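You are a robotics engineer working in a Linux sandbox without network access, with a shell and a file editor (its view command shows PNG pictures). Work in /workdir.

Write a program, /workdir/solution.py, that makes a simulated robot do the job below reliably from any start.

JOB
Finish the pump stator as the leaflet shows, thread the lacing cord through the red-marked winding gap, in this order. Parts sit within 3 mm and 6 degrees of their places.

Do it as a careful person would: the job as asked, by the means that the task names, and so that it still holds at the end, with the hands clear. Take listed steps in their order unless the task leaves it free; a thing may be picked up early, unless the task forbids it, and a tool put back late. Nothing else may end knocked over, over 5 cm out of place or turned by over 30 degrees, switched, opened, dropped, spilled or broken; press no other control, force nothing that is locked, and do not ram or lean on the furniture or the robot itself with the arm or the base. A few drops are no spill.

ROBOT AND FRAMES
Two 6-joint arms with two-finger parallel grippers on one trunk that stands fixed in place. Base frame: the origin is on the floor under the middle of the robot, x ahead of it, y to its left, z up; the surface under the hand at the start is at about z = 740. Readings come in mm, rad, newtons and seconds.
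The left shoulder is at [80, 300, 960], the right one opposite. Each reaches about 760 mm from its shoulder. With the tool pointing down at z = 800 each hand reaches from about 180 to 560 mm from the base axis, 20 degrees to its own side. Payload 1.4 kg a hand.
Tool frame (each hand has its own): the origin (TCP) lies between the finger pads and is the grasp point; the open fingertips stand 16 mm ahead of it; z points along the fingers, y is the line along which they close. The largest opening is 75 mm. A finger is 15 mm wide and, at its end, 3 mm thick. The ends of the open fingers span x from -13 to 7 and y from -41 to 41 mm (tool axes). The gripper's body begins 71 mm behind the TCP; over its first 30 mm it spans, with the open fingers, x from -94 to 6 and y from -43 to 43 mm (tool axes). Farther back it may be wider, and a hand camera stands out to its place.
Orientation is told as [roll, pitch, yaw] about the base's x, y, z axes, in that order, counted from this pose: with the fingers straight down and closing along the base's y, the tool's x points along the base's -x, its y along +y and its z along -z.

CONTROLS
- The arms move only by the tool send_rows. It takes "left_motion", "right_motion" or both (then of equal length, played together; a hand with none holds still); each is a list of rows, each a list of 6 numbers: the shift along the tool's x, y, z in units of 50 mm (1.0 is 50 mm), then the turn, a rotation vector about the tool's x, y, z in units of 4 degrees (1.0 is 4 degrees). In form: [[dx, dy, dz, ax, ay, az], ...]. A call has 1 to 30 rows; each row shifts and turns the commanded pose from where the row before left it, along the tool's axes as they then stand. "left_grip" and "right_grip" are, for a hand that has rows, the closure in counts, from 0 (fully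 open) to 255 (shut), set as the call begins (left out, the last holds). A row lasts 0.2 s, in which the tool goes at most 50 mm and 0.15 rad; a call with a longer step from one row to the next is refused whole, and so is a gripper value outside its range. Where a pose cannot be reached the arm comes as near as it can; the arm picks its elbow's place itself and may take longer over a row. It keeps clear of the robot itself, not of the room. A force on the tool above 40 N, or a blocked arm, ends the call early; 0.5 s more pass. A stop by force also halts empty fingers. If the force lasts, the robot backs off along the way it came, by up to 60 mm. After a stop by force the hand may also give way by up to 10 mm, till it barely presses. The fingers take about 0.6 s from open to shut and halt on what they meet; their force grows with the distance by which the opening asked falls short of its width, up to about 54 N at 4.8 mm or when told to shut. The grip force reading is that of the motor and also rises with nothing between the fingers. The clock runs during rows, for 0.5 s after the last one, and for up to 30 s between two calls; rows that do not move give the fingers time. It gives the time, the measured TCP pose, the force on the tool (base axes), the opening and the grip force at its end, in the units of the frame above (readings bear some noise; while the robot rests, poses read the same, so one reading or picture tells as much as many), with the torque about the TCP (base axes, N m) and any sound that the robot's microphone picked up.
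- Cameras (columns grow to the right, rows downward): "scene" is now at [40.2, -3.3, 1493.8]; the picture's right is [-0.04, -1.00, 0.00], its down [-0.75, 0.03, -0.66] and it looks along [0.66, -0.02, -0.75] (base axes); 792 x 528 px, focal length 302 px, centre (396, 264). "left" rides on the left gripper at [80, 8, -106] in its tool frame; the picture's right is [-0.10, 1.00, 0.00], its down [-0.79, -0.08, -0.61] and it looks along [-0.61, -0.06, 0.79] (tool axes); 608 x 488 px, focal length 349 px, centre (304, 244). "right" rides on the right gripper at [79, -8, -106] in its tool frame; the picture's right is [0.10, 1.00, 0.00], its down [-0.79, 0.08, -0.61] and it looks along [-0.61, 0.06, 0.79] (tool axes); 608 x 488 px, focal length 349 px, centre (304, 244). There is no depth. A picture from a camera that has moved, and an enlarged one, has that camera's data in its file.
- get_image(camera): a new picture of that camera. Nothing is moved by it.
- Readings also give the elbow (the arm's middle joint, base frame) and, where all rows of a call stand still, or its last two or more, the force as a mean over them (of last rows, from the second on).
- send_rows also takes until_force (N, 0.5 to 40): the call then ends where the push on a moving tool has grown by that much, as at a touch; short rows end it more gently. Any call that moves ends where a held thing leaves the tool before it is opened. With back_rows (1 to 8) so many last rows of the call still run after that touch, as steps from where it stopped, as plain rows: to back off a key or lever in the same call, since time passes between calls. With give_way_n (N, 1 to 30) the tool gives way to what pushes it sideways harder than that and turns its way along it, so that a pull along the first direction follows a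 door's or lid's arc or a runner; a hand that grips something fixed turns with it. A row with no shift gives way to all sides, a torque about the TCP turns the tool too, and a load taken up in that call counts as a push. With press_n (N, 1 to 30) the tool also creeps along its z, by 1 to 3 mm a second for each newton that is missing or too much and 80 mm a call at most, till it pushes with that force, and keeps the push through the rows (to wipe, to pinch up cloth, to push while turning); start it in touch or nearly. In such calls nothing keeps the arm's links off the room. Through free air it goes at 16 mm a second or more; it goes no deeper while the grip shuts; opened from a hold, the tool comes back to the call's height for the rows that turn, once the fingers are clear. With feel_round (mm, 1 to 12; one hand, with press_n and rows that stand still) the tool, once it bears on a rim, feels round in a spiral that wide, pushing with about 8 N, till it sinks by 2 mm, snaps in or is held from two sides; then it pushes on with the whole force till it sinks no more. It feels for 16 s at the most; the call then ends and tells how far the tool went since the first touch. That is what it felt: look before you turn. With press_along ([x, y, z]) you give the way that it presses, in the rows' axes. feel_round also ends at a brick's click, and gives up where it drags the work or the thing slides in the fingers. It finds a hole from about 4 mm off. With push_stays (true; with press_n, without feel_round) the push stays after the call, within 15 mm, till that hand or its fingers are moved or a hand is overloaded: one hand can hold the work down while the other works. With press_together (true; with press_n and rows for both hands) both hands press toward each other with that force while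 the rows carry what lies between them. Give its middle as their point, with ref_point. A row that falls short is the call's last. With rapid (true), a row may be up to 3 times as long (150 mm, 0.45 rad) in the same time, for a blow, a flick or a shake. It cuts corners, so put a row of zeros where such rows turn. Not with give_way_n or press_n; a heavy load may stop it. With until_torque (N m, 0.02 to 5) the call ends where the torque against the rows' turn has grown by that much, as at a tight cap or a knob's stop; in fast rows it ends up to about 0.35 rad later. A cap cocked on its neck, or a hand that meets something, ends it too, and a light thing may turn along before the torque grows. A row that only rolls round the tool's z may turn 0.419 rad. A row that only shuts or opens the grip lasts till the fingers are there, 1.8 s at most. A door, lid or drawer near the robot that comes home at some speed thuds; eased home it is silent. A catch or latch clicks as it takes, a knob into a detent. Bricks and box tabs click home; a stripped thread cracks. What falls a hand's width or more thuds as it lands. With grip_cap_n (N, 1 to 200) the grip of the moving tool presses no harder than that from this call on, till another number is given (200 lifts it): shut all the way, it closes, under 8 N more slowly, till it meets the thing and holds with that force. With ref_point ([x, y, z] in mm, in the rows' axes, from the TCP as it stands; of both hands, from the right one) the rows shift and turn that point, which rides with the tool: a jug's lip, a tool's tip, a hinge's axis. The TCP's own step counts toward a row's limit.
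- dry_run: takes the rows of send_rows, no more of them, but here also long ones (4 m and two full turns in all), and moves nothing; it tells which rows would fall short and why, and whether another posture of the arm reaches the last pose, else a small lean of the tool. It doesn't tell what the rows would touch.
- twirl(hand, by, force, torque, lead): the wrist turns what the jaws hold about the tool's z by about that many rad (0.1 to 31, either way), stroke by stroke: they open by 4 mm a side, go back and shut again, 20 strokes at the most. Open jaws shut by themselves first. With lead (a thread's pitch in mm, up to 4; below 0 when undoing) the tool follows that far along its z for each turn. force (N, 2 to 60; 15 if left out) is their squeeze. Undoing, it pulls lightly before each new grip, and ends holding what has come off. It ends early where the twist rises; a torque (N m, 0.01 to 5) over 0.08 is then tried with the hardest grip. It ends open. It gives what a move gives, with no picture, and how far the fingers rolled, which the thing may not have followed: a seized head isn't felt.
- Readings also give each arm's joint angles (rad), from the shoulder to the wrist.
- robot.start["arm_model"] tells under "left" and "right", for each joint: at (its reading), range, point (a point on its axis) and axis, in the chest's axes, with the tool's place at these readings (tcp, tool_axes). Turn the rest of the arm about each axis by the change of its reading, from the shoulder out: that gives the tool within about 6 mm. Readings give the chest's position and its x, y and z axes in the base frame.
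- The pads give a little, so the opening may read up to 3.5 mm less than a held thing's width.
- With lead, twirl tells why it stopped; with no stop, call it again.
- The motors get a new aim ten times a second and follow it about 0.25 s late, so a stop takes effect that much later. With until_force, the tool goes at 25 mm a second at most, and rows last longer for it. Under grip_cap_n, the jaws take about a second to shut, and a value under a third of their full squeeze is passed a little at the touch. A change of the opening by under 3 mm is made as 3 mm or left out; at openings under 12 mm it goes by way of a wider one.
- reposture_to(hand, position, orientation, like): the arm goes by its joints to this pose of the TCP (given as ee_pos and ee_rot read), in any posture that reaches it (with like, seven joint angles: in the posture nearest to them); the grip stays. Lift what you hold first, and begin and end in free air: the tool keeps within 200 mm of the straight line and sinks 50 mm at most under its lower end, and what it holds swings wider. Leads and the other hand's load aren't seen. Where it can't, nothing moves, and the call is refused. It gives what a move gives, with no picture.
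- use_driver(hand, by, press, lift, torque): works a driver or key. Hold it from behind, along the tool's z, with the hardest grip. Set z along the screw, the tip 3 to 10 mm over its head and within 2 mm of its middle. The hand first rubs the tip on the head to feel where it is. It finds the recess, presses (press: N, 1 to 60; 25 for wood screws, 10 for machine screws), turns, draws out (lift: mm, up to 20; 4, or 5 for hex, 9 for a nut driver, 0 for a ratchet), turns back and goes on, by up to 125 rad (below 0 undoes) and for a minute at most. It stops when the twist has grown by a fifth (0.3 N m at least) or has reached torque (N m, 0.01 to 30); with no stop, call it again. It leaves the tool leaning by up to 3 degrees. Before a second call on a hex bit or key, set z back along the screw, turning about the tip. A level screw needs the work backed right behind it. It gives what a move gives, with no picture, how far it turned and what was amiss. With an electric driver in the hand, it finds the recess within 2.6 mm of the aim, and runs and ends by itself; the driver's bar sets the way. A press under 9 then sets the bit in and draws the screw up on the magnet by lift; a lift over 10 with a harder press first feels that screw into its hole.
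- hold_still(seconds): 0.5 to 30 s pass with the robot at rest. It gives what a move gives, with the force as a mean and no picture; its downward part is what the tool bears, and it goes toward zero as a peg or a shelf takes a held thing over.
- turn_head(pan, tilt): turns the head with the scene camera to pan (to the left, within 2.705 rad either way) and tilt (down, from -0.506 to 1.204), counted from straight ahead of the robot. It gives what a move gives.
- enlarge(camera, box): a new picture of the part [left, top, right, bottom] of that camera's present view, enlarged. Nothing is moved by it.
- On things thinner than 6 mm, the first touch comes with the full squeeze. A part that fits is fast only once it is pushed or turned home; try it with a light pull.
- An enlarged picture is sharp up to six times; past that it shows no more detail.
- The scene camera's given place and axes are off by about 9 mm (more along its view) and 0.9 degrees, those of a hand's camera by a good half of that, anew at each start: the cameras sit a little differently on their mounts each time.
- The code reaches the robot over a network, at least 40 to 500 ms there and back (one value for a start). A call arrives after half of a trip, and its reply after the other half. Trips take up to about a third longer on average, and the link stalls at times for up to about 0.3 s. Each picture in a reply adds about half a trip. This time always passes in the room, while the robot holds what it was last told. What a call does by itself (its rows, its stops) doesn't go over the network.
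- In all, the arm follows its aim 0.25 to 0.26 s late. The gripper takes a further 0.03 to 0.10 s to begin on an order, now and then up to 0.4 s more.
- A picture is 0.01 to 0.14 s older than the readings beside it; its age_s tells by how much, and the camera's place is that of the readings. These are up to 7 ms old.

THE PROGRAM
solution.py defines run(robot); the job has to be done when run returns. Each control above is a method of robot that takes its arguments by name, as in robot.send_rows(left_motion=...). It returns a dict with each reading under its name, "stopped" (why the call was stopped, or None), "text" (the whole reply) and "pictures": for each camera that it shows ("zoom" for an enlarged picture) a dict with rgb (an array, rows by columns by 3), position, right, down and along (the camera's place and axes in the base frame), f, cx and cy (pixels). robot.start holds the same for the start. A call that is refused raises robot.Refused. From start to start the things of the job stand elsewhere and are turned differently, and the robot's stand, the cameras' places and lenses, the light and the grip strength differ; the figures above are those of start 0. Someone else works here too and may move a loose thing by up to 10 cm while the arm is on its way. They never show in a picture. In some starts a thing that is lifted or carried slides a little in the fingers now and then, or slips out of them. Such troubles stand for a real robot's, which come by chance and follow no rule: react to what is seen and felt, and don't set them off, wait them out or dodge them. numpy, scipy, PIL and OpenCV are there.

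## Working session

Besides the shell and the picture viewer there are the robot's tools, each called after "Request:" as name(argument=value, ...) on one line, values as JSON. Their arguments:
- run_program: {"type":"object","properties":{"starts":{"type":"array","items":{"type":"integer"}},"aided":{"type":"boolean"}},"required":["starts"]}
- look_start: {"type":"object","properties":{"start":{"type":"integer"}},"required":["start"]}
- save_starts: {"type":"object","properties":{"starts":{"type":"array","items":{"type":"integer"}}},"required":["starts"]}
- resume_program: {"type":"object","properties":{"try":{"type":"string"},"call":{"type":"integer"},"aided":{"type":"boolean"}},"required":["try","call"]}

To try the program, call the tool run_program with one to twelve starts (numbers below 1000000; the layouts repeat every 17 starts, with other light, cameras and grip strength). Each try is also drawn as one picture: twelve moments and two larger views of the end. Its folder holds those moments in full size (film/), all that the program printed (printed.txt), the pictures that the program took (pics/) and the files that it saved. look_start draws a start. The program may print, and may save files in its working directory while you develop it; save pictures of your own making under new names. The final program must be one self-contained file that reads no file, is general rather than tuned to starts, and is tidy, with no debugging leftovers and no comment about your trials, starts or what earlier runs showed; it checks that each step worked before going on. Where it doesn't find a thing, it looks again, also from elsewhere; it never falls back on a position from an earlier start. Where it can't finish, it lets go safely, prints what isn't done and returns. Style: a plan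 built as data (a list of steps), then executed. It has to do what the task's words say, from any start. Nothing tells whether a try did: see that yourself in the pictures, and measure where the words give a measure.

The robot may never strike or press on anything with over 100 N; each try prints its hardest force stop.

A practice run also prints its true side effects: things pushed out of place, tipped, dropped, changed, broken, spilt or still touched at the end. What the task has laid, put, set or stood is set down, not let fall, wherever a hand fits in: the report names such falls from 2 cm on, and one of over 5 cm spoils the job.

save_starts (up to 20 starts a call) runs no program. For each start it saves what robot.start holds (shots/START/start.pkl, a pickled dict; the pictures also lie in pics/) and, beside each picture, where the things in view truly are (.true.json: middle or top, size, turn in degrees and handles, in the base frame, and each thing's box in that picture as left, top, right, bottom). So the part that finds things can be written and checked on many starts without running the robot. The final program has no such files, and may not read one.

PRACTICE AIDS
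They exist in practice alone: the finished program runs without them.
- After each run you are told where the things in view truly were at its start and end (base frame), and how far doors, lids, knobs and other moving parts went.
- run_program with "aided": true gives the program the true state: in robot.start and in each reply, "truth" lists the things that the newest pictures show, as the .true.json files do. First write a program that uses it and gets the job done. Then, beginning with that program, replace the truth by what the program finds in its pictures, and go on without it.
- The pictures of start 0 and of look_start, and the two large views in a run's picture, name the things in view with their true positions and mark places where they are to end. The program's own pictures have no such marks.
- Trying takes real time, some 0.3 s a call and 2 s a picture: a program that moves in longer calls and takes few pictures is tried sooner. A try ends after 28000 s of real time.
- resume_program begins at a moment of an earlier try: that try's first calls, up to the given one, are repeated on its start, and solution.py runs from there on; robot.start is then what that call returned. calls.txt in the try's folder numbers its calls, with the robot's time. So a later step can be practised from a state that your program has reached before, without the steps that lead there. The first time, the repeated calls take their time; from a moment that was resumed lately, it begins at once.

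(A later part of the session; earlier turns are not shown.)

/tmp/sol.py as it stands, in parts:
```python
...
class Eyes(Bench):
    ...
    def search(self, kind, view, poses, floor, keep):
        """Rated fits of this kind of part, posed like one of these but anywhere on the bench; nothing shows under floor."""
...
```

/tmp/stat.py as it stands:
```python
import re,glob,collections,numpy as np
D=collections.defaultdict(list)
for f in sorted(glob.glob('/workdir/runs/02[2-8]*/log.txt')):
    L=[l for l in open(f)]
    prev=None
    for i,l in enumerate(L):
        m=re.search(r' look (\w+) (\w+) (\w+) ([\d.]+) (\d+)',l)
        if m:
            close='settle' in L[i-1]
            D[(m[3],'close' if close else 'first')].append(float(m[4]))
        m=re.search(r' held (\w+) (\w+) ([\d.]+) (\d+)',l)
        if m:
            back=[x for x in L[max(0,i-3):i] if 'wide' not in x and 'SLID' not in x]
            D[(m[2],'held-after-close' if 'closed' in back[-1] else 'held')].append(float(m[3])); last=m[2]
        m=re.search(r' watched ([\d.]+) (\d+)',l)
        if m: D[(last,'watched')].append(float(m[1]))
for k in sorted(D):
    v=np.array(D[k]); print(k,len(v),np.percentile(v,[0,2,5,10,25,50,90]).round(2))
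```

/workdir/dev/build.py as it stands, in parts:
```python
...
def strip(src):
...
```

Request:
run_program(starts=[204,205,206,207,208,210,211,214,215,218,219,186], aided=true)

```text
start 204: the program ran to its end; ended at 2049 s after 964 calls; force stops 0; side effects: none; picture: runs/050_start204/film.png
truly, at the start (base frame, mm): slot wedge middle [546.0, 365.0, 779.0], turned -90.0 degrees; slot wedge middle [546.0, 329.0, 779.0], turned -90.0 degrees; slot wedge middle [546.0, 293.0, 779.0], turned -90.0 degrees; slot wedge middle [546.0, 257.0, 779.0], turned -90.0 degrees; slot wedge middle [546.0, 221.0, 779.0], turned -90.0 degrees; slot wedge middle [546.0, 185.0, 779.0], turned -90.0 degrees; phase separator middle [525.0, -200.0, 766.0], turned -90.0 degrees; phase separator middle [525.0, -248.0, 766.0], turned -90.0 degrees; phase separator middle [525.0, -296.0, 766.0], turned -90.0 degrees; red lead sleeve middle [525.0, -382.0, 782.0], turned -90.0 degrees; yellow lead sleeve middle [525.0, -419.0, 782.0], turned -90.0 degrees; blue lead sleeve middle [525.0, -345.0, 782.0], turned -90.0 degrees; lacing cord middle [500.0, -54.0, 772.0]; red-marked winding gap top [554.0, 4.0, 843.0], turned -45.0 degrees; yellow patch lead middle [500.0, 549.0, 743.0]; blue patch lead middle [600.0, 549.0, 743.0]
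truly, at the end (base frame, mm): slot wedge middle [639.0, 36.0, 813.0], turned -101.0 degrees; slot wedge middle [639.0, 54.0, 813.0], turned -78.0 degrees; slot wedge middle [620.0, 8.0, 813.0], turned -147.0 degrees; slot wedge middle [620.0, 82.0, 813.0], turned -33.0 degrees; slot wedge middle [632.0, 70.0, 813.0], turned -55.0 degrees; slot wedge middle [632.0, 20.0, 813.0], turned -124.0 degrees; phase separator middle [651.0, 67.0, 868.0], turned -68.0 degrees; phase separator middle [619.0, -9.0, 867.0], turned -157.0 degrees; phase separator middle [649.0, 23.0, 868.0], turned -112.0 degrees; red lead sleeve middle [621.0, 107.0, 896.0], turned -78.0 degrees; yellow lead sleeve middle [595.0, 111.0, 896.0], turned -54.0 degrees; blue lead sleeve middle [570.0, 106.0, 896.0], turned 15.0 degrees; lacing cord middle [521.0, 34.0, 822.0]; red-marked winding gap top [554.0, 4.0, 843.0], turned -45.0 degrees; yellow patch lead middle [500.0, 549.0, 743.0]; yellow plug middle [474.0, 660.0, 746.0], turned 0.0 degrees

start 205: the program ran to its end; ended at 1625 s after 820 calls; force stops 0; side effects: none; picture: runs/050_start205/film.png
truly, at the start (base frame, mm): slot wedge middle [496.0, 365.0, 779.0], turned -90.0 degrees; slot wedge middle [496.0, 329.0, 779.0], turned -90.0 degrees; slot wedge middle [496.0, 293.0, 779.0], turned -90.0 degrees; slot wedge middle [496.0, 257.0, 779.0], turned -90.0 degrees; slot wedge middle [496.0, 221.0, 779.0], turned -90.0 degrees; slot wedge middle [496.0, 185.0, 779.0], turned -90.0 degrees; phase separator middle [475.0, -200.0, 766.0], turned -90.0 degrees; phase separator middle [475.0, -248.0, 766.0], turned -90.0 degrees; phase separator middle [475.0, -296.0, 766.0], turned -90.0 degrees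; red lead sleeve middle [475.0, -382.0, 782.0], turned -90.0 degrees; yellow lead sleeve middle [475.0, -419.0, 782.0], turned -90.0 degrees; blue lead sleeve middle [475.0, -345.0, 782.0], turned -90.0 degrees; lacing cord middle [454.0, -55.0, 772.0]; red-marked winding gap top [504.0, 4.0, 843.0], turned -45.0 degrees; lacing bodkin middle [488.0, -113.0, 746.0], turned -91.0 degrees; yellow patch lead middle [450.0, 549.0, 743.0]
truly, at the end (base frame, mm): slot wedge middle [589.0, 54.0, 813.0], turned -79.0 degrees; slot wedge middle [589.0, 36.0, 813.0], turned -100.0 degrees; slot wedge middle [570.0, 8.0, 813.0], turned -146.0 degrees; slot wedge middle [582.0, 70.0, 813.0], turned -54.0 degrees; slot wedge middle [582.0, 20.0, 813.0], turned -124.0 degrees; slot wedge middle [570.0, 83.0, 813.0], turned -32.0 degrees; phase separator middle [601.0, 68.0, 868.0], turned -68.0 degrees; phase separator middle [599.0, 22.0, 868.0], turned -113.0 degrees; phase separator middle [569.0, -9.0, 868.0], turned -156.0 degrees; red lead sleeve middle [570.0, 105.0, 896.0], turned -74.0 degrees; yellow lead sleeve middle [545.0, 110.0, 896.0], turned 41.0 degrees; blue lead sleeve middle [520.0, 106.0, 896.0], turned -69.0 degrees; lacing cord middle [469.0, 36.0, 823.0]; red-marked winding gap top [504.0, 4.0, 843.0], turned -45.0 degrees; yellow patch lead middle [450.0, 549.0, 743.0]; yellow plug middle [424.0, 660.0, 746.0], turned 0.0 degrees

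start 206: the program ran to its end; ended at 1359 s after 811 calls; force stops 0; side effects: none; picture: runs/050_start206/film.png
truly, at the start (base frame, mm): slot wedge middle [496.0, 315.0, 779.0], turned -90.0 degrees; slot wedge middle [496.0, 279.0, 779.0], turned -90.0 degrees; slot wedge middle [496.0, 243.0, 779.0], turned -90.0 degrees; slot wedge middle [496.0, 207.0, 779.0], turned -90.0 degrees; slot wedge middle [496.0, 171.0, 779.0], turned -90.0 degrees; slot wedge middle [496.0, 135.0, 779.0], turned -90.0 degrees; phase separator middle [475.0, -250.0, 766.0], turned -90.0 degrees; phase separator middle [475.0, -298.0, 766.0], turned -90.0 degrees; phase separator middle [475.0, -346.0, 766.0], turned -90.0 degrees; red lead sleeve middle [475.0, -432.0, 782.0], turned -90.0 degrees; yellow lead sleeve middle [475.0, -469.0, 782.0], turned -90.0 degrees; blue lead sleeve middle [475.0, -395.0, 782.0], turned -90.0 degrees; lacing cord middle [453.0, -103.0, 772.0]; red-marked winding gap top [504.0, -46.0, 843.0], turned -45.0 degrees; lacing bodkin middle [481.0, -153.0, 755.0], turned -86.0 degrees; yellow patch lead middle [450.0, 499.0, 743.0]
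truly, at the end (base frame, mm): slot wedge middle [570.0, -42.0, 813.0], turned -147.0 degrees; slot wedge middle [589.0, -13.0, 813.0], turned -100.0 degrees; slot wedge middle [582.0, -30.0, 813.0], turned -124.0 degrees; slot wedge middle [589.0, 4.0, 813.0], turned -79.0 degrees; slot wedge middle [582.0, 20.0, 813.0], turned -56.0 degrees; slot wedge middle [570.0, 33.0, 813.0], turned -34.0 degrees; phase separator middle [600.0, 17.0, 867.0], turned -68.0 degrees; phase separator middle [601.0, -27.0, 868.0], turned -112.0 degrees; phase separator middle [567.0, -60.0, 868.0], turned -158.0 degrees; red lead sleeve middle [570.0, 55.0, 896.0], turned -52.0 degrees; yellow lead sleeve middle [545.0, 60.0, 896.0], turned -30.0 degrees; blue lead sleeve middle [520.0, 56.0, 896.0], turned 19.0 degrees; lacing cord middle [473.0, -17.0, 823.0]; red-marked winding gap top [504.0, -46.0, 843.0], turned -45.0 degrees; yellow patch lead middle [450.0, 499.0, 743.0]; yellow plug middle [424.0, 610.0, 746.0], turned 0.0 degrees

start 207: the program ran to its end; ended at 2009 s after 1063 calls; force stops 0; side effects: none; picture: runs/050_start207/film.png
truly, at the start (base frame, mm): slot wedge middle [546.0, 315.0, 779.0], turned -90.0 degrees; slot wedge middle [546.0, 279.0, 779.0], turned -90.0 degrees; slot wedge middle [546.0, 243.0, 779.0], turned -90.0 degrees; slot wedge middle [546.0, 207.0, 779.0], turned -90.0 degrees; slot wedge middle [546.0, 171.0, 779.0], turned -90.0 degrees; slot wedge middle [546.0, 135.0, 779.0], turned -90.0 degrees; phase separator middle [525.0, -250.0, 766.0], turned -90.0 degrees; phase separator middle [525.0, -298.0, 766.0], turned -90.0 degrees; phase separator middle [525.0, -346.0, 766.0], turned -90.0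 degrees; red lead sleeve middle [525.0, -432.0, 782.0], turned -90.0 degrees; yellow lead sleeve middle [525.0, -469.0, 782.0], turned -90.0 degrees; blue lead sleeve middle [525.0, -395.0, 782.0], turned -90.0 degrees; lacing cord middle [503.0, -104.0, 772.0]; red-marked winding gap top [554.0, -46.0, 843.0], turned -45.0 degrees; yellow patch lead middle [500.0, 499.0, 743.0]; blue patch lead middle [600.0, 499.0, 743.0]
truly, at the end (base frame, mm): slot wedge middle [639.0, 4.0, 813.0], turned -83.0 degrees; slot wedge middle [632.0, 20.0, 813.0], turned -58.0 degrees; slot wedge middle [639.0, -14.0, 813.0], turned -102.0 degrees; slot wedge middle [620.0, -42.0, 813.0], turned -148.0 degrees; slot wedge middle [632.0, -30.0, 813.0], turned -124.0 degrees; slot wedge middle [620.0, 32.0, 813.0], turned -34.0 degrees; phase separator middle [650.0, 16.0, 868.0], turned -69.0 degrees; phase separator middle [618.0, -60.0, 868.0], turned -159.0 degrees; phase separator middle [649.0, -28.0, 868.0], turned -113.0 degrees; red lead sleeve middle [620.0, 56.0, 896.0], turned -50.0 degrees; yellow lead sleeve middle [595.0, 61.0, 896.0], turned 37.0 degrees; blue lead sleeve middle [570.0, 56.0, 896.0], turned -52.0 degrees; lacing cord middle [519.0, -21.0, 823.0]; red-marked winding gap top [554.0, -46.0, 843.0], turned -45.0 degrees; yellow patch lead middle [500.0, 499.0, 743.0]; yellow plug middle [474.0, 610.0, 746.0], turned 0.0 degrees

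start 208: the program ran to its end; ended at 1495 s after 756 calls; force stops 0; side effects: none; picture: runs/050_start208/film.png
truly, at the start (base frame, mm): slot wedge middle [496.0, 365.0, 779.0], turned -90.0 degrees; slot wedge middle [496.0, 329.0, 779.0], turned -90.0 degrees; slot wedge middle [496.0, 293.0, 779.0], turned -90.0 degrees; slot wedge middle [496.0, 257.0, 779.0], turned -90.0 degrees; slot wedge middle [496.0, 221.0, 779.0], turned -90.0 degrees; slot wedge middle [496.0, 185.0, 779.0], turned -90.0 degrees; phase separator middle [475.0, -200.0, 766.0], turned -90.0 degrees; phase separator middle [475.0, -248.0, 766.0], turned -90.0 degrees; phase separator middle [475.0, -296.0, 766.0], turned -90.0 degrees; red lead sleeve middle [475.0, -382.0, 782.0], turned -90.0 degrees; yellow lead sleeve middle [475.0, -419.0, 782.0], turned -90.0 degrees; blue lead sleeve middle [475.0, -345.0, 782.0], turned -90.0 degrees; lacing cord middle [453.0, -54.0, 772.0]; red-marked winding gap top [504.0, 4.0, 843.0], turned -45.0 degrees; lacing bodkin middle [479.0, -106.0, 755.0], turned -87.0 degrees; yellow patch lead middle [450.0, 549.0, 743.0]
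truly, at the end (base frame, mm): slot wedge middle [570.0, 8.0, 813.0], turned -149.0 degrees; slot wedge middle [589.0, 53.0, 813.0], turned -83.0 degrees; slot wedge middle [582.0, 20.0, 813.0], turned -122.0 degrees; slot wedge middle [582.0, 70.0, 813.0], turned -56.0 degrees; slot wedge middle [589.0, 36.0, 813.0], turned -102.0 degrees; slot wedge middle [570.0, 82.0, 813.0], turned -32.0 degrees; phase separator middle [600.0, 67.0, 868.0], turned -68.0 degrees; phase separator middle [600.0, 21.0, 868.0], turned -114.0 degrees; phase separator middle [567.0, -10.0, 868.0], turned -157.0 degrees; red lead sleeve middle [571.0, 106.0, 896.0], turned -73.0 degrees; yellow lead sleeve middle [546.0, 111.0, 896.0], turned -29.0 degrees; blue lead sleeve middle [520.0, 106.0, 896.0], turned -48.0 degrees; lacing cord middle [473.0, 26.0, 823.0]; red-marked winding gap top [504.0, 4.0, 843.0], turned -45.0 degrees; yellow patch lead middle [450.0, 549.0, 743.0]; yellow plug middle [476.0, 660.0, 746.0], turned 0.0 degrees

start 210: the program ran to its end; ended at 1499 s after 823 calls; force stops 0; side effects: none; picture: runs/050_start210/film.png
truly, at the start (base frame, mm): slot wedge middle [496.0, 415.0, 779.0], turned -90.0 degrees; slot wedge middle [496.0, 379.0, 779.0], turned -90.0 degrees; slot wedge middle [496.0, 343.0, 779.0], turned -90.0 degrees; slot wedge middle [496.0, 307.0, 779.0], turned -90.0 degrees; slot wedge middle [496.0, 271.0, 779.0], turned -90.0 degrees; slot wedge middle [496.0, 235.0, 779.0], turned -90.0 degrees; phase separator middle [475.0, -150.0, 766.0], turned -90.0 degrees; phase separator middle [475.0, -198.0, 766.0], turned -90.0 degrees; phase separator middle [475.0, -246.0, 766.0], turned -90.0 degrees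; red lead sleeve middle [475.0, -332.0, 782.0], turned -90.0 degrees; yellow lead sleeve middle [475.0, -369.0, 782.0], turned -90.0 degrees; blue lead sleeve middle [475.0, -295.0, 782.0], turned -90.0 degrees; lacing cord middle [451.0, -5.0, 772.0]; red-marked winding gap top [504.0, 54.0, 843.0], turned -45.0 degrees; yellow patch lead middle [450.0, 599.0, 743.0]; yellow plug middle [424.0, 710.0, 746.0], turned 0.0 degrees
truly, at the end (base frame, mm): slot wedge middle [589.0, 86.0, 813.0], turned -101.0 degrees; slot wedge middle [570.0, 132.0, 813.0], turned -34.0 degrees; slot wedge middle [570.0, 58.0, 813.0], turned -143.0 degrees; slot wedge middle [589.0, 104.0, 813.0], turned -78.0 degrees; slot wedge middle [582.0, 70.0, 813.0], turned -122.0 degrees; slot wedge middle [582.0, 120.0, 813.0], turned -58.0 degrees; phase separator middle [600.0, 117.0, 868.0], turned -68.0 degrees; phase separator middle [599.0, 72.0, 867.0], turned -113.0 degrees; phase separator middle [567.0, 40.0, 867.0], turned -158.0 degrees; red lead sleeve middle [570.0, 156.0, 896.0], turned -78.0 degrees; yellow lead sleeve middle [545.0, 162.0, 896.0], turned -58.0 degrees; blue lead sleeve middle [520.0, 157.0, 896.0], turned -63.0 degrees; lacing cord middle [473.0, 77.0, 823.0]; red-marked winding gap top [504.0, 54.0, 843.0], turned -45.0 degrees; yellow patch lead middle [450.0, 599.0, 743.0]; yellow plug middle [424.0, 710.0, 746.0], turned 0.0 degrees

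start 211: the program ran to its end; ended at 1486 s after 809 calls; force stops 0; side effects: none; picture: runs/050_start211/film.png
truly, at the start (base frame, mm): slot wedge middle [446.0, 465.0, 779.0], turned -90.0 degrees; slot wedge middle [446.0, 429.0, 779.0], turned -90.0 degrees; slot wedge middle [446.0, 393.0, 779.0], turned -90.0 degrees; slot wedge middle [446.0, 357.0, 779.0], turned -90.0 degrees; slot wedge middle [446.0, 321.0, 779.0], turned -90.0 degrees; slot wedge middle [446.0, 285.0, 779.0], turned -90.0 degrees; phase separator middle [425.0, -100.0, 766.0], turned -90.0 degrees; phase separator middle [425.0, -148.0, 766.0], turned -90.0 degrees; phase separator middle [425.0, -196.0, 766.0], turned -90.0 degrees; red lead sleeve middle [425.0, -282.0, 782.0], turned -90.0 degrees; yellow lead sleeve middle [425.0, -319.0, 782.0], turned -90.0 degrees; blue lead sleeve middle [425.0, -245.0, 782.0], turned -90.0 degrees; lacing cord middle [400.0, 45.0, 773.0]; red-marked winding gap top [454.0, 104.0, 843.0], turned -45.0 degrees; lacing bodkin middle [419.0, -19.0, 755.0], turned -89.0 degrees; pump stator leaflet middle [764.0, 241.0, 873.0], turned -82.0 degrees
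truly, at the end (base frame, mm): slot wedge middle [532.0, 170.0, 813.0], turned -56.0 degrees; slot wedge middle [519.0, 182.0, 813.0], turned -35.0 degrees; slot wedge middle [539.0, 153.0, 813.0], turned -79.0 degrees; slot wedge middle [539.0, 137.0, 813.0], turned -100.0 degrees; slot wedge middle [520.0, 108.0, 813.0], turned -149.0 degrees; slot wedge middle [532.0, 120.0, 813.0], turned -123.0 degrees; phase separator middle [550.0, 167.0, 867.0], turned -67.0 degrees; phase separator middle [549.0, 121.0, 868.0], turned -113.0 degrees; phase separator middle [519.0, 91.0, 868.0], turned -157.0 degrees; red lead sleeve middle [520.0, 206.0, 896.0], turned 11.0 degrees; yellow lead sleeve middle [496.0, 211.0, 896.0], turned -76.0 degrees; blue lead sleeve middle [470.0, 206.0, 896.0], turned -32.0 degrees; lacing cord middle [418.0, 128.0, 822.0]; red-marked winding gap top [454.0, 104.0, 843.0], turned -45.0 degrees; yellow patch lead middle [400.0, 649.0, 743.0]; lacing bodkin middle [386.0, 212.0, 741.0], turned -134.0 degrees

start 214: the program ran to its end; ended at 1425 s after 775 calls; force stops 0; side effects: none; picture: runs/050_start214/film.png
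truly, at the start (base frame, mm): slot wedge middle [496.0, 265.0, 779.0], turned -90.0 degrees; slot wedge middle [496.0, 229.0, 779.0], turned -90.0 degrees; slot wedge middle [496.0, 193.0, 779.0], turned -90.0 degrees; slot wedge middle [496.0, 157.0, 779.0], turned -90.0 degrees; slot wedge middle [496.0, 121.0, 779.0], turned -90.0 degrees; slot wedge middle [496.0, 85.0, 779.0], turned -90.0 degrees; phase separator middle [475.0, -300.0, 766.0], turned -90.0 degrees; phase separator middle [475.0, -348.0, 766.0], turned -90.0 degrees; phase separator middle [475.0, -396.0, 766.0], turned -90.0 degrees; red lead sleeve middle [475.0, -482.0, 782.0], turned -90.0 degrees; yellow lead sleeve middle [475.0, -519.0, 782.0], turned -90.0 degrees; blue lead sleeve middle [475.0, -445.0, 782.0], turned -90.0 degrees; lacing cord middle [451.0, -154.0, 772.0]; red-marked winding gap top [504.0, -96.0, 843.0], turned -45.0 degrees; lacing bodkin middle [475.0, -207.0, 755.0], turned -91.0 degrees; yellow patch lead middle [450.0, 449.0, 743.0]
truly, at the end (base frame, mm): slot wedge middle [570.0, -92.0, 813.0], turned -146.0 degrees; slot wedge middle [589.0, -64.0, 813.0], turned -101.0 degrees; slot wedge middle [582.0, -80.0, 813.0], turned -123.0 degrees; slot wedge middle [589.0, -47.0, 813.0], turned -80.0 degrees; slot wedge middle [583.0, -30.0, 813.0], turned -57.0 degrees; slot wedge middle [570.0, -18.0, 813.0], turned -33.0 degrees; phase separator middle [600.0, -33.0, 868.0], turned -68.0 degrees; phase separator middle [600.0, -79.0, 868.0], turned -113.0 degrees; phase separator middle [569.0, -110.0, 868.0], turned -158.0 degrees; red lead sleeve middle [570.0, 5.0, 896.0], turned -52.0 degrees; yellow lead sleeve middle [546.0, 11.0, 896.0], turned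 57.0 degrees; blue lead sleeve middle [520.0, 6.0, 896.0], turned 8.0 degrees; lacing cord middle [473.0, -67.0, 823.0]; red-marked winding gap top [504.0, -96.0, 843.0], turned -45.0 degrees; yellow patch lead middle [450.0, 449.0, 743.0]; yellow plug middle [424.0, 560.0, 746.0], turned 0.0 degrees

start 215: the program ran to its end; ended at 1465 s after 832 calls; force stops 0; side effects: none; picture: runs/050_start215/film.png
truly, at the start (base frame, mm): slot wedge middle [546.0, 265.0, 779.0], turned -90.0 degrees; slot wedge middle [546.0, 229.0, 779.0], turned -90.0 degrees; slot wedge middle [546.0, 193.0, 779.0], turned -90.0 degrees; slot wedge middle [546.0, 157.0, 779.0], turned -90.0 degrees; slot wedge middle [546.0, 121.0, 779.0], turned -90.0 degrees; slot wedge middle [546.0, 85.0, 779.0], turned -90.0 degrees; phase separator middle [525.0, -300.0, 766.0], turned -90.0 degrees; phase separator middle [525.0, -348.0, 766.0], turned -90.0 degrees; phase separator middle [525.0, -396.0, 766.0], turned -90.0 degrees; red lead sleeve middle [525.0, -482.0, 782.0], turned -90.0 degrees; yellow lead sleeve middle [525.0, -519.0, 782.0], turned -90.0 degrees; blue lead sleeve middle [525.0, -445.0, 782.0], turned -90.0 degrees; lacing cord middle [502.0, -154.0, 772.0]; red-marked winding gap top [554.0, -96.0, 843.0], turned -45.0 degrees; yellow patch lead middle [500.0, 449.0, 743.0]; blue patch lead middle [600.0, 449.0, 743.0]
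truly, at the end (base frame, mm): slot wedge middle [632.0, -80.0, 813.0], turned -124.0 degrees; slot wedge middle [620.0, -93.0, 813.0], turned -146.0 degrees; slot wedge middle [639.0, -64.0, 813.0], turned -98.0 degrees; slot wedge middle [639.0, -47.0, 813.0], turned -78.0 degrees; slot wedge middle [632.0, -30.0, 813.0], turned -55.0 degrees; slot wedge middle [620.0, -17.0, 813.0], turned -34.0 degrees; phase separator middle [651.0, -33.0, 868.0], turned -68.0 degrees; phase separator middle [651.0, -77.0, 868.0], turned -114.0 degrees; phase separator middle [617.0, -110.0, 868.0], turned -158.0 degrees; red lead sleeve middle [620.0, 6.0, 896.0], turned -24.0 degrees; yellow lead sleeve middle [594.0, 11.0, 896.0], turned 60.0 degrees; blue lead sleeve middle [570.0, 6.0, 896.0], turned 33.0 degrees; lacing cord middle [522.0, -67.0, 823.0]; red-marked winding gap top [554.0, -96.0, 843.0], turned -45.0 degrees; yellow patch lead middle [500.0, 449.0, 743.0]; yellow plug middle [474.0, 560.0, 746.0], turned 0.0 degrees

start 218: the program ran to its end; ended at 1680 s after 911 calls; force stops 0; side effects: none; picture: runs/050_start218/film.png
truly, at the start (base frame, mm): slot wedge middle [546.0, 315.0, 779.0], turned -90.0 degrees; slot wedge middle [546.0, 279.0, 779.0], turned -90.0 degrees; slot wedge middle [546.0, 243.0, 779.0], turned -90.0 degrees; slot wedge middle [546.0, 207.0, 779.0], turned -90.0 degrees; slot wedge middle [546.0, 171.0, 779.0], turned -90.0 degrees; slot wedge middle [546.0, 135.0, 779.0], turned -90.0 degrees; phase separator middle [525.0, -250.0, 766.0], turned -90.0 degrees; phase separator middle [525.0, -298.0, 766.0], turned -90.0 degrees; phase separator middle [525.0, -346.0, 766.0], turned -90.0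 degrees; yellow lead sleeve middle [525.0, -469.0, 782.0], turned -90.0 degrees; lacing cord middle [503.0, -103.0, 772.0]; red-marked winding gap top [554.0, -46.0, 843.0], turned -45.0 degrees; lacing bodkin middle [533.0, -153.0, 755.0], turned -92.0 degrees; yellow patch lead middle [500.0, 499.0, 743.0]; blue patch lead middle [600.0, 499.0, 743.0]; blue plug middle [574.0, 610.0, 746.0], turned 0.0 degrees
truly, at the end (base frame, mm): slot wedge middle [639.0, 3.0, 813.0], turned -79.0 degrees; slot wedge middle [632.0, 20.0, 813.0], turned -57.0 degrees; slot wedge middle [639.0, -13.0, 813.0], turned -102.0 degrees; slot wedge middle [632.0, -30.0, 813.0], turned -127.0 degrees; slot wedge middle [620.0, -42.0, 813.0], turned -146.0 degrees; slot wedge middle [620.0, 32.0, 813.0], turned -34.0 degrees; phase separator middle [650.0, 16.0, 868.0], turned -69.0 degrees; phase separator middle [618.0, -59.0, 867.0], turned -158.0 degrees; phase separator middle [650.0, -27.0, 867.0], turned -114.0 degrees; red lead sleeve middle [621.0, 55.0, 896.0], turned -51.0 degrees; yellow lead sleeve middle [595.0, 61.0, 895.0], turned 43.0 degrees; blue lead sleeve middle [571.0, 56.0, 896.0], turned -51.0 degrees; lacing cord middle [520.0, -16.0, 822.0]; red-marked winding gap top [554.0, -46.0, 843.0], turned -45.0 degrees; yellow patch lead middle [500.0, 499.0, 743.0]; yellow plug middle [474.0, 610.0, 746.0], turned 0.0 degrees

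start 219: the program ran to its end; ended at 1627 s after 959 calls; force stops 0; side effects: none; picture: runs/050_start219/film.png
truly, at the start (base frame, mm): slot wedge middle [496.0, 365.0, 779.0], turned -90.0 degrees; slot wedge middle [496.0, 329.0, 779.0], turned -90.0 degrees; slot wedge middle [496.0, 293.0, 779.0], turned -90.0 degrees; slot wedge middle [496.0, 257.0, 779.0], turned -90.0 degrees; slot wedge middle [496.0, 221.0, 779.0], turned -90.0 degrees; slot wedge middle [496.0, 185.0, 779.0], turned -90.0 degrees; phase separator middle [475.0, -200.0, 766.0], turned -90.0 degrees; phase separator middle [475.0, -248.0, 766.0], turned -90.0 degrees; phase separator middle [475.0, -296.0, 766.0], turned -90.0 degrees; red lead sleeve middle [475.0, -382.0, 782.0], turned -90.0 degrees; yellow lead sleeve middle [475.0, -419.0, 782.0], turned -90.0 degrees; blue lead sleeve middle [475.0, -345.0, 782.0], turned -90.0 degrees; lacing cord middle [451.0, -55.0, 773.0]; red-marked winding gap top [504.0, 4.0, 843.0], turned -45.0 degrees; yellow patch lead middle [450.0, 549.0, 743.0]; blue patch lead middle [550.0, 549.0, 743.0]
truly, at the end (base frame, mm): slot wedge middle [589.0, 36.0, 813.0], turned -102.0 degrees; slot wedge middle [589.0, 54.0, 813.0], turned -77.0 degrees; slot wedge middle [582.0, 20.0, 813.0], turned -125.0 degrees; slot wedge middle [582.0, 70.0, 813.0], turned -54.0 degrees; slot wedge middle [570.0, 8.0, 813.0], turned -148.0 degrees; slot wedge middle [570.0, 82.0, 813.0], turned -31.0 degrees; phase separator middle [600.0, 68.0, 867.0], turned -67.0 degrees; phase separator middle [600.0, 23.0, 868.0], turned -112.0 degrees; phase separator middle [567.0, -10.0, 868.0], turned -157.0 degrees; red lead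 sleeve middle [571.0, 107.0, 896.0], turned -73.0 degrees; yellow lead sleeve middle [545.0, 112.0, 896.0], turned 40.0 degrees; blue lead sleeve middle [520.0, 106.0, 896.0], turned -53.0 degrees; lacing cord middle [474.0, 26.0, 823.0]; red-marked winding gap top [504.0, 4.0, 843.0], turned -45.0 degrees; yellow patch lead middle [450.0, 549.0, 743.0]; yellow plug middle [424.0, 660.0, 746.0], turned 0.0 degrees

start 186: the program ran to its end; ended at 1963 s after 955 calls; force stops 0; side effects: none; picture: runs/050_start186/film.png
truly, at the start (base frame, mm): slot wedge middle [446.0, 465.0, 779.0], turned -90.0 degrees; slot wedge middle [446.0, 429.0, 779.0], turned -90.0 degrees; slot wedge middle [446.0, 393.0, 779.0], turned -90.0 degrees; slot wedge middle [446.0, 357.0, 779.0], turned -90.0 degrees; slot wedge middle [446.0, 321.0, 779.0], turned -90.0 degrees; slot wedge middle [446.0, 285.0, 779.0], turned -90.0 degrees; phase separator middle [425.0, -100.0, 766.0], turned -90.0 degrees; phase separator middle [425.0, -148.0, 766.0], turned -90.0 degrees; phase separator middle [425.0, -196.0, 766.0], turned -90.0 degrees; red lead sleeve middle [425.0, -282.0, 782.0], turned -90.0 degrees; yellow lead sleeve middle [425.0, -319.0, 782.0], turned -90.0 degrees; blue lead sleeve middle [425.0, -245.0, 782.0], turned -90.0 degrees; lacing cord middle [406.0, 47.0, 772.0]; red-marked winding gap top [454.0, 104.0, 843.0], turned -45.0 degrees; lacing bodkin middle [443.0, -6.0, 742.0], turned -90.0 degrees; blue patch lead middle [500.0, 649.0, 743.0]
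truly, at the end (base frame, mm): slot wedge middle [532.0, 170.0, 813.0], turned -57.0 degrees; slot wedge middle [520.0, 182.0, 813.0], turned -33.0 degrees; slot wedge middle [539.0, 154.0, 813.0], turned -79.0 degrees; slot wedge middle [539.0, 137.0, 813.0], turned -105.0 degrees; slot wedge middle [520.0, 108.0, 813.0], turned -146.0 degrees; slot wedge middle [532.0, 120.0, 813.0], turned -121.0 degrees; phase separator middle [550.0, 167.0, 868.0], turned -67.0 degrees; phase separator middle [550.0, 123.0, 868.0], turned -113.0 degrees; phase separator middle [518.0, 90.0, 868.0], turned -157.0 degrees; red lead sleeve middle [520.0, 205.0, 896.0], turned 11.0 degrees; yellow lead sleeve middle [495.0, 211.0, 896.0], turned -76.0 degrees; blue lead sleeve middle [470.0, 206.0, 896.0], turned -35.0 degrees; lacing cord middle [419.0, 128.0, 823.0]; red-marked winding gap top [454.0, 104.0, 843.0], turned -45.0 degrees; yellow patch lead middle [400.0, 649.0, 743.0]; lacing bodkin middle [380.0, 217.0, 741.0], turned -118.0 degrees
```

```bash
cd /workdir/runs; cat > /workdir/dev/stat.py.txt <<'E'
E
rm /workdir/dev/stat.py.txt; cat > /workdir/dev/tally.py <<'E'
import sys,glob,re,collections
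for run in sys.argv[1:]:
    C=collections.defaultdict(collections.Counter); where=collections.defaultdict(list)
    for f in sorted(glob.glob(f'/workdir/runs/{run}_*/log.txt')):
        kind='setup'; s=f.split('start')[1].split('/')[0]
        for l in open(f):
            m=re.search(r'===== (\d+)',l)
            if m: n=int(m[1]); kind='setup' if n<5 else 'wedge' if n<11 else 'sep' if n<14 else 'sleeve' if n<17 else 'lace'
            for k in ('TROUBLE','SLID by','SLID \n','GAVE','STOPPED','ENTRY False','ENTRY True','RELEASE False','nudged',' AT ','closed ','closing True'):
                if k in l:
                    C[kind][k.strip()]+=1
                    if k in ('TROUBLE','GAVE','STOPPED','ENTRY False','RELEASE False','SLID by','SLID \n'): where[k.strip()].append(f'{s}:{n}')
    print(run)
    for k,c in C.items(): print(' ',k,dict(c))
    for k,w in where.items(): print('   ',k,' '.join(w))
E
/workdir/dev/py /workdir/dev/tally.py 049 050; grep -h TROUBLE 050_*/log.txt | cut -c1-150
```

```text
049
  wedge {'closed': 82, 'closing True': 10, 'AT': 152, 'ENTRY True': 72}
  sep {'closed': 46, 'AT': 63, 'ENTRY True': 36, 'nudged': 12, 'closing True': 10, 'ENTRY False': 1}
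  sleeve {'closed': 36, 'AT': 95, 'ENTRY True': 36, 'SLID': 1, 'SLID by': 1, 'ENTRY False': 8}
  lace {'closed': 26, 'AT': 13, 'ENTRY True': 12, 'TROUBLE': 1}
    SLID 188:15
    SLID by 188:15
    ENTRY False 188:15 189:14 189:16 191:16 194:14 194:16 194:16 197:15 201:12
    TROUBLE 190:18
050
  wedge {'closed': 82, 'AT': 202, 'ENTRY True': 72, 'SLID by': 1, 'SLID': 1, 'closing True': 10, 'ENTRY False': 8}
  sep {'closed': 45, 'AT': 65, 'ENTRY True': 36, 'nudged': 15, 'closing True': 9, 'SLID': 2, 'TROUBLE': 3, 'ENTRY False': 1}
  sleeve {'closed': 36, 'AT': 89, 'ENTRY True': 36, 'ENTRY False': 7, 'SLID by': 2, 'SLID': 2}
  lace {'closed': 25, 'AT': 15, 'ENTRY True': 12, 'nudged': 1, 'SLID': 1}
    SLID by 186:10 207:15 207:15
    SLID 186:10 204:12 207:18 210:13 215:15 219:15
    ENTRY False 186:15 204:6 206:9 207:7 207:10 207:14 207:15 208:14 215:11 218:15 219:5 219:5 219:5 219:9 219:14 219:15
    TROUBLE 211:12 211:12 211:12
 1095 c389 t689 TROUBLE the right arm was stopped: out of reach Traceback (most recent call last):
 1110 c392 t693 TROUBLE the right arm was stopped: out of reach Traceback (most recent call last):
 1120 c395 t697 TROUBLE the right arm was stopped: out of reach Traceback (most recent call last):
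```

```bash
cd /workdir/runs; awk '/===== 12/,/===== 13/' 050_start211/log.txt | grep -vE "^ +(File|self|raise|return|\^|~|step|if|arm)|^[a-z]" | cut -c1-170 | head -70; cat /workdir/dev/job.py
```

```text
 1025 c372 t644 ===== 12 phase separator at -22.5 degrees cpu 166 MB 154 
 1025 c372 t644 CHECKPOINT 372 step 12 
 1048 c372 t644 chain 34.83 [('left', 67), ('right', 33)] 0.00 
 1048 c372 t644 vantage left 1.00 1 [ 45.35 157.59  98.76] 
 1049 c372 t644 route [0, 1] 3.26 14 25 
 1056 c373 t658 route [0, 23, 1] 2.56 13.23 25 
 1060 c375 t664 look left phase separator 0.98 93 [-1.11 -5.13  2.64 -0.71 -0.06  0.19] [1.27 4.05 2.31] [ov255]
 1061 c375 t664 route [0, 1] 0.65 14 25 
 1063 c377 t667 look left phase separator 0.87 68 [ 1.89  3.81  2.65  0.13  0.09 -0.31] [0.35 2.07 0.29] [ov256]
 1064 c378 t669   settle [-0.59 -0.7  -1.72] [-1.67  2.02  0.93] 
 1067 c379 t669 look left phase separator 0.84 84 [-1.28 -0.84 -0.04 -0.21  0.04 -0.14] [0.29 2.05 0.24] [ov257]
 1068 c380 t672   settle [-2.24 -0.32 -1.93] [-1.6   2.14  0.68] 
 1069 c381 t673   settle [-1.25  0.29 -0.53] [ 0.33 -0.04  0.6 ] 
 1069 c382 t674   settle [-0.04  0.29  0.46] [ 1.3  -0.76  0.45] 
 1069 c382 t674 closing False [ 0.24 -0.01  0.49 -0.29  0.24  0.06] 
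 1071 c383 t676 closed 0.20 [-0.38  0.42  0.56 -0.26  0.06  0.17] [ 0.45 -0.09  0.59] 
 1075 c385 t679   wide 0.95 0.61 -> 0.95 0.61 78 [ 0.1  -0.25  0.37 -0.27  0.26  1.49] 
 1075 c385 t679 held phase separator 0.95 0.61 78 [ 0.1  -0.3   0.36 -0.32  0.24  1.42] [ov258]
 1084 c385 t679 chain 32.24 [('left', 168), ('right', 33)] 0.00 
 1085 c385 t679 route [0, 1] 1.62 14 25 
 1090 c387 t685 held phase separator 1.00 0.80 82 [ 0.07 -0.24  0.34 -0.21  0.25  1.41] [ov259]
 1090 c387 t685 CHECKPOINT 387 meeting 
 1090 c387 t685 vantage right 0.98 1 [-147.59 -178.23   40.63] 
 1091 c387 t685 route [0, 1] 2.44 14 25 
 1094 c388 t689 TEXT ["right hand out of reach, approached as far as the arm can: row 14 (row 14: the arm would meet the robot's body; short by 26.0 mm and 0.087 rad)"] 
 1095 c389 t689 TROUBLE the right arm was stopped: out of reach Traceback (most recent call last):
    sighting = self.make_out(arm, part, hold, doubt, hold.opening)
 [ov260]
 1095 c389 t689 CHECKPOINT 389 trouble 
 1104 c389 t689 chain 32.24 [('left', 168), ('right', 33)] 0.00 
 1107 c390 t689 held phase separator 1.00 0.80 82 [ 0.08 -0.23  0.35 -0.22  0.26  1.39] [ov261]
 1107 c390 t689 CHECKPOINT 390 meeting 
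 1107 c390 t689 vantage right 0.98 1 [-135.97 -157.    114.89] 
 1108 c390 t689 route [0, 1] 0.85 14 25 
 1109 c391 t693 TEXT ["right hand out of reach, approached as far as the arm can: row 1 (row 1: the arm would meet the robot's body; short by 9.0 mm and 0.105 rad)"] 
 1110 c392 t693 TROUBLE the right arm was stopped: out of reach Traceback (most recent call last):
    sighting = self.make_out(arm, part, hold, doubt, hold.opening)
 [ov262]
 1110 c392 t693 CHECKPOINT 392 trouble 
 1115 c392 t693 chain 32.24 [('left', 168), ('right', 33)] 0.00 
 1118 c393 t693 held phase separator 1.00 0.81 82 [ 0.08 -0.21  0.35 -0.2   0.28  1.38] [ov263]
 1118 c393 t693 CHECKPOINT 393 meeting 
 1118 c393 t693 vantage right 1.00 1 [-140.11 -188.78   42.  ] 
 1118 c393 t693 route [0, 1] 0.51 14 25 
 1119 c394 t697 TEXT ["right hand out of reach, approached as far as the arm can: row 1 (row 1: the arm would meet the robot's body; short by 14.0 mm and 0.105 rad)"] 
 1120 c395 t697 TROUBLE the right arm was stopped: out of reach Traceback (most recent call last):
    sighting = self.make_out(arm, part, hold, doubt, hold.opening)
 [ov264]
 1120 c395 t697 CHECKPOINT 395 trouble 
 1130 c395 t697 chain 32.24 [('left', 168), ('right', 33)] 0.00 
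 1132 c396 t697 held phase separator 1.00 0.81 82 [ 0.08 -0.21  0.34 -0.19  0.25  1.4 ] [ov265]
 1132 c396 t697 CHECKPOINT 396 meeting 
 1134 c396 t697 vantage right 0.98 1 [ -66.15 -227.95   25.99] 
 1135 c396 t697 route [0, 1] 1.09 14 25 
 1141 c398 t704 look right phase separator 0.96 100 [-2.78  3.87 -5.72  0.46 -0.35 -0.52] [0.28 1.1  0.17] [ov266]
 1141 c398 t704 route [0, 1] 1.37 14 14.89 
 1145 c400 t707 look right phase separator 0.90 84 [ 0.56 -0.08  1.01  0.18  0.11 -0.06] [0.24 1.72 0.13] [ov267]
 1147 c401 t709   settle [ 3.46 -2.07 -0.94] [ 0.3  -1.17  1.91] 
 1149 c402 t710   settle [ 1.85 -0.88  1.17] [-1.7   0.2   1.03] 
 1151 c403 t710 look right phase separator 0.96 81 [ 2.24  0.25  0.87  0.4   0.04 -0.27] [0.17 1.15 0.12] [ov268]
 1152 c404 t712   settle [ 3.55 -1.99 -0.56] [ 0.77 -0.54  0.3 ] 
 1154 c405 t714   settle [ 2.31 -1.29  0.93] [-0.84  0.13  0.49] 
 1155 c406 t715   settle [ 0.74 -0.49  1.25] [-1.09  0.7  -0.4 ] 
 1156 c407 t717   settle [-0.3   0.03  0.98] [-0.51  0.72 -1.21] 
 1156 c407 t717 closing True [ 0.88 -0.42  0.3  -0.51 -0.12  1.43] 
 1158 c408 t718 closed 0.00 [ 1.12 -0.14 -0.26 -0.32 -0.06  0.74] [-0.83  0.82 -0.37] 
 1161 c411 t722 held phase separator 1.00 0.87 71 [-0.01  0.16 -0.09  0.18  0.14 -0.56] [ov269]
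 1162 c411 t722 chain 0.00 [('right', 168)] 0.00 
 1163 c411 t722 route [0, 1] 4.03 14 19.40 
 1169 c412 t728 route [0, 67, 1] 2.91 14 25 
from lace import *

# ---------------------------------------------------------------- the job


class Job(Lacer):
    KIT = {BlueSleeve: 1, YellowSleeve: 1, RedSleeve: 1, Separator: 3, Wedge: 6}
    TRIES = 6

    def find_cameras(self):
        """Raise the arms out of the head's view, and find each hand's camera on its mount."""
        for arm in self.arms:
            found = self.find_mount(arm)
            arm.follow(arm.swing(arm.told, self.parked(arm)))
            for roll in (0, 0.5, -0.5, 1, -1):
                if not found:
                    rolled = self.parked(arm) + (0, 0, 0, 0, 0, roll)
                    arm.follow(arm.swing(arm.told, rolled) + [rolled] * 2)
                    found = self.find_mount(arm)
            if not found:
                raise Trouble(f"the {arm.name} camera can't make out its fingers")

    def face_stator(self):
        if not self.find_stator():
            for pan, tilt in itertools.product((0, 0.35, -0.35), (0.85, 0.65)):
                self.robot.turn_head(pan=pan, tilt=tilt)
                if self.find_stator():
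                    return
            raise Trouble("the stator is not to be seen")

    def find_parts(self):
        self.survey(self.KIT)
        self.parts.append(Bodkin(shift(self.racks[Separator][-3][0] + Z * 14) @ turn(Z, 90) @ Bodkin.lying()))

    def find_bodkin(self):
        self.find(next(part for part in self.parts if isinstance(part, Bodkin)))

    def clear_hands(self):
        for arm in self.arms:
            self.park(arm)

    def recover(self, trouble):
        """Get the hands free after a step has gone wrong; a part that slipped out at its seat may have gone in."""
        if isinstance(trouble, Lost):
            trouble.part.lost = not trouble.part.seated
            for arm in self.arms:
                if arm.held is trouble.part:
                    arm.held = None
        for arm in self.arms:
            if not (arm.held and isinstance(arm.held, Bodkin) and arm.held.seated):
                self.withdraw(arm)

    def give_up(self, trouble):
        for action in (functools.partial(self.recover, trouble), lambda: self.holder and self.put_away(self.holder), self.clear_hands):
            with contextlib.suppress(Trouble, self.robot.Refused):
                action()

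    def attempt(self, step):
        """Carry out a step, anew after each trouble; gives the last trouble if it could not be done."""
        trouble = None
        for _ in range(self.TRIES):
            try:
                if trouble:
                    self.recover(trouble)
                return step.action(self, *step.arguments)
            except (Trouble, ArithmeticError, LookupError, ValueError, self.robot.Refused) as error:
                trouble = error
                log("TROUBLE", trouble, traceback.format_exc(), view=self.photo(None, np.array([-60, -60, -50.0]), 450) if hasattr(self, "head") else None)
                checkpoint(self, "trouble")
        return trouble


Step = collections.namedtuple("Step", "name action arguments", defaults=((),))


def plan(job):
    gap = Gap()
    seats = [*map(Slot, Stator.OPEN_SLOTS[::-1]), *map(Pocket, Stator.POCKETS), *map(Lead, (RedSleeve, YellowSleeve, BlueSleeve))]
    return [Step("finding the hands' cameras", Job.find_cameras),
            Step("finding the stator", Job.face_stator),
            *(Step(f"measuring the {arm.name} arm", Job.calibrate, (arm,)) for arm in job.arms),
            Step("finding the parts", Job.find_parts),
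            *(Step(seat.name, Job.fit, (seat,)) for seat in seats),
            Step("finding the bodkin", Job.find_bodkin),
            Step(gap.name, Job.fit, (gap,)),
            Step("drawing the bodkin out of the gap", Job.draw_out, (gap,)),
            Step("drawing the cord through", Job.draw_through, (gap,)),
            Step("laying the bodkin down", Job.lay_down, (gap,)),
            Step("clearing the hands", Job.clear_hands)]


def run(robot):
    job = Job(robot)
    steps = plan(job)
    for index, step in enumerate(steps):
        trouble = job.attempt(step)
        if trouble:
            job.give_up(trouble)
            print(f"Stopped because {trouble}. Not done: {'; '.join(step.name for step in steps[index:])}.")
            return
    print("The stator is finished and the cord is threaded.")
```

```bash
cd /workdir/dev; cat arm.py
```

```text
from body import *

# ---------------------------------------------------------------- moving an arm


class Trouble(Exception):
    """A step did not work out."""


class Unreachable(Trouble):
    """An arm can't get to where it is wanted; nothing has moved."""


class Lost(Trouble):
    """A part is not where it should be."""

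    def __init__(self, part):
        super().__init__(f"the {part.NAME} is not where it should be")
        self.part = part


class Arm:
    """An arm's readings, the joint angles it was last told, and what is known of its errors."""

    WIDEST = 75.0
    PLAY = np.radians([0.1, 0.06, 0.06, 0.12, 0.18, 0.2])

    def __init__(self, robot, name):
        self.robot, self.name = robot, name
        first, shoulder = np.add(robot.start["arm_model"][name]["point"][:2], robot.start["chest position"])
        self.on_base = Linkage(shift(first[0], first[1], shoulder[2]))
        self.linkage = Linkage(self.on_base.root)
        self.gripper = Gripper(np.sign(first[1]))
        self.offsets, self.untrimmed = np.zeros(6), None
        self.note(robot.start)
        self.told = self.read.copy()
        picture = robot.start["pictures"][name]
        self.mount = inv(self.tool) @ View(picture).told
        self.lens = picture["f"], np.array(picture["rgb"].shape[1::-1])
        self.held = self.hold = self.in_hand = self.expected = self.partner = self.stopped = None

    def note(self, reply):
        R = Rotation.from_euler("xyz", reply[self.name + "_ee_rot"]).as_matrix() @ POINTING_DOWN
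        self.read = self.on_base.solve(pose(R, reply[self.name + "_ee_pos"]))[0]
        self.opening = reply[self.name + "_opening"]
        self.force = np.array(reply.get(self.name + "_mean force", reply[self.name + "_wrist_force"]))

    @property
    def joints(self):
        return self.read + self.offsets

    @property
    def tool(self):
        return self.linkage.tool(self.joints)

    @property
    def aim(self):
        """Where the tool would be if the joints did just as they were told."""
        return self.linkage.tool(self.told + self.offsets)

    @property
    def lag(self):
        return twist_to(self.tool, self.aim)[:3]

    @property
    def camera(self):
        return self.tool @ self.mount

    def joints_for(self, T):
        return self.linkage.solve(T)[0]

    def spare(self, T):
        return self.linkage.spare(T, self.offsets)

    def limbs(self, joints):
        frames = self.linkage.frames(joints)
        elbow, wrist, hand = (frames[k][:3, 3] for k in (2, 3, 4))
        return frames[-1], [(elbow, wrist, 38), (wrist, hand, 52)]

    def balls(self, joints, opening, carrying=True):
        """The tool's pose, and rows of centre and radius that cover forearm, hand and load."""
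        T, limbs = self.limbs(joints)
        hand = self.gripper.balls(opening)
        rows = [np.c_[apply(T, hand[:, :3]), hand[:, 3]]]
        rows += [np.insert(line(a, b, 25), 3, radius, 1) for a, b, radius in limbs]
        if self.held and carrying:
            rows.append(np.insert(apply(T @ self.in_hand, self.held.spots), 3, 0, 1))
        return T, np.vstack(rows)

    def distance(self, points, joints, opening):
        T, limbs = self.limbs(joints)
        found = np.min([rod_distance(points, *limb) for limb in limbs], 0)
        local = apply(inv(T), points)
        rough = np.linalg.norm(local - (0, 0, -70), axis=1) - 140
        near = rough < 30
        rough[near] = self.gripper.distance(local[near], opening)
        return np.minimum(found, rough)

    def follow(self, path, opening=None, **options):
        """Run through these true joint angles, one row each; False if something stopped the arm."""
        if opening is not None:
            options[self.name + "_grip"] = int(np.clip(round(255 * (1 - opening / self.WIDEST)), 0, 255))
        for first in range(0, len(path), 30):
            chunk = np.array(path[first:first + 30]) - self.offsets
            poses = [self.linkage.tool(joints) for joints in [self.told, *chunk]]
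            steps = [inv(a) @ b for a, b in zip(poses, poses[1:])]
            rows = [[*(step[:3, 3] / 50), *(np.degrees(rotvec(step[:3, :3])) / 4)] for step in steps]
            reply = self.robot.send_rows(**{self.name + "_motion": rows}, **options)
            trailing = self.told - self.read
            for arm in (self, self.partner):
                arm.note(reply)
            self.stopped = reply["stopped"] or ("out of reach" if "out of reach" in reply["text"] else None)
            self.told = self.read + trailing * (not reply["stopped"]) if self.stopped else chunk[-1]
            for arm in (self, self.partner):
                slipped = f"({arm.name} hand): the held thing left" in (self.stopped or "")
                if arm.held and (slipped or arm.opening < arm.hold.width / 3 - 0.4):
                    arm.held.T = arm.tool @ arm.in_hand
                    raise Lost(arm.held)
            if self.stopped:
                return False
        return True

    def swing(self, start, goal, step=36.0):
        """Joint angles on the straight way between two postures, a row apart."""
        samples = [self.linkage.tool(joints) for joints in np.linspace(start, goal, 6)]
        gaps = np.array([apart(a, b) for a, b in zip(samples, samples[1:])])
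        rows = 5 * max((gaps / (step, min(step / 5, 7.5))).max(), np.abs(goal - start).max() / 5 / 0.14)
        return list(np.linspace(start, goal, int(rows) + 2)[1:])

    def straight(self, start, goal, step=12.0):
        """Joint angles on the straight way between two tool poses."""
        distance, angle = apart(start, goal)
        rows = int(max(distance / step, angle / min(step / 2, 7))) + 1
        twist = twist_to(start, goal)
        return [self.joints_for(nudged(start, twist * (k + 1) / rows)) for k in range(rows)]

    def glide(self, goal, step=12.0, pause=3, **options):
        path = self.straight(self.aim, goal, step)
        return self.follow(path + path[-1:] * pause, **options)

    def rest(self, rows=1, **options):
        return self.follow([self.told + self.offsets] * rows, **options)

    @property
    def trimmed(self):
        return self.untrimmed is not None

    def trim(self, T):
        """Correct the arm's place by T, for the neighbourhood of this posture."""
        if not self.trimmed:
            self.untrimmed = self.linkage.root
        self.linkage.root = squared(T @ self.linkage.root)

    def untrim(self):
        if self.trimmed:
            self.linkage.root, self.untrimmed = self.untrimmed, None

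    def keep(self, part, hold):
        self.held, self.hold = part, hold
        self.in_hand = self.expected = inv(hold.T)

    def let_go(self, gape):
        self.held = None
        self.rest(4, opening=self.hold.width + gape)

    def sensitivity(self, point):
        """How a pose seen at this point shifts with each joint's offset and with the camera's mount."""
        frames = self.linkage.frames(self.joints)
        columns = []
        for T, axis in zip(frames, self.linkage.AXES):
            axis = T[:3, :3] @ axis
            columns.append(np.r_[np.cross(axis, point - T[:3, 3]), axis])
        return np.hstack([np.array(columns).T, leverage(frames[-1], point)])


class Calibration:
    """A Kalman filter over the robot's place at the stator, its joint offsets and its camera mounts."""

    def __init__(self, arms):
        self.slices = {arm: slice(6 + 12 * k, 18 + 12 * k) for k, arm in enumerate(arms)}
        each = np.r_[np.radians([1.0, 1.0, 1.0, 2.5, 2.5, 2.5]), spread(6, 0.5)]
        self.P = np.diag(np.r_[12, 12, 3, np.radians([0.01, 0.01, 1.0]), each, each] ** 2)

    def move_base(self, T):
        for arm in self.slices:
            arm.linkage.root = T @ arm.linkage.root
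            if arm.trimmed:
                arm.untrimmed = T @ arm.untrimmed

    def set_mount(self, arm, mount, covariance):
        arm.mount = mount
        block = slice(self.slices[arm].start + 6, self.slices[arm].stop)
        self.P[block, block] = covariance + np.diag(spread(0.3, 0.05) ** 2)

    def model(self, arm, point):
        H = np.zeros((6, len(self.P)))
        H[:, self.slices[arm]] = arm.sensitivity(point)
        H[:, :6] = np.eye(6)
        H[:3, 3:6] = -cross_matrix(point)
        play = H[:, self.slices[arm]][:, :6] * arm.PLAY
        return H, play @ play.T + np.diag(spread(0.5, 0.1) ** 2)

    def doubt(self, arm, point):
        """The covariance of where this arm's camera would see a pose that is fixed to the bench."""
        H, noise = self.model(arm, point)
        return H @ self.P @ H.T + noise

    def learn(self, arm, seen, covariance):
        """Take in a sighting of the stator, given in the camera's frame."""
        total = np.zeros(len(self.P))
        for _ in range(3):
            found = arm.camera @ seen
            H, noise = self.model(arm, found[:3, 3])
            gain = self.P @ H.T @ np.linalg.inv(H @ self.P @ H.T + noise + 4 * covariance)
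            change = gain @ (twist_to(found, HERE) + H @ total) - total
            total += change
            self.move_base(nudged(HERE, change[:6]))
            for each, block in self.slices.items():
                each.offsets = each.offsets + change[block][:6]
                each.mount = nudged(HERE, change[block][6:]) @ each.mount
        self.P = (np.eye(len(self.P)) - gain @ H) @ self.P
        joints = np.arange(6) + self.slices[arm].start
        self.P[joints, joints] += (0.3 * arm.PLAY) ** 2
```

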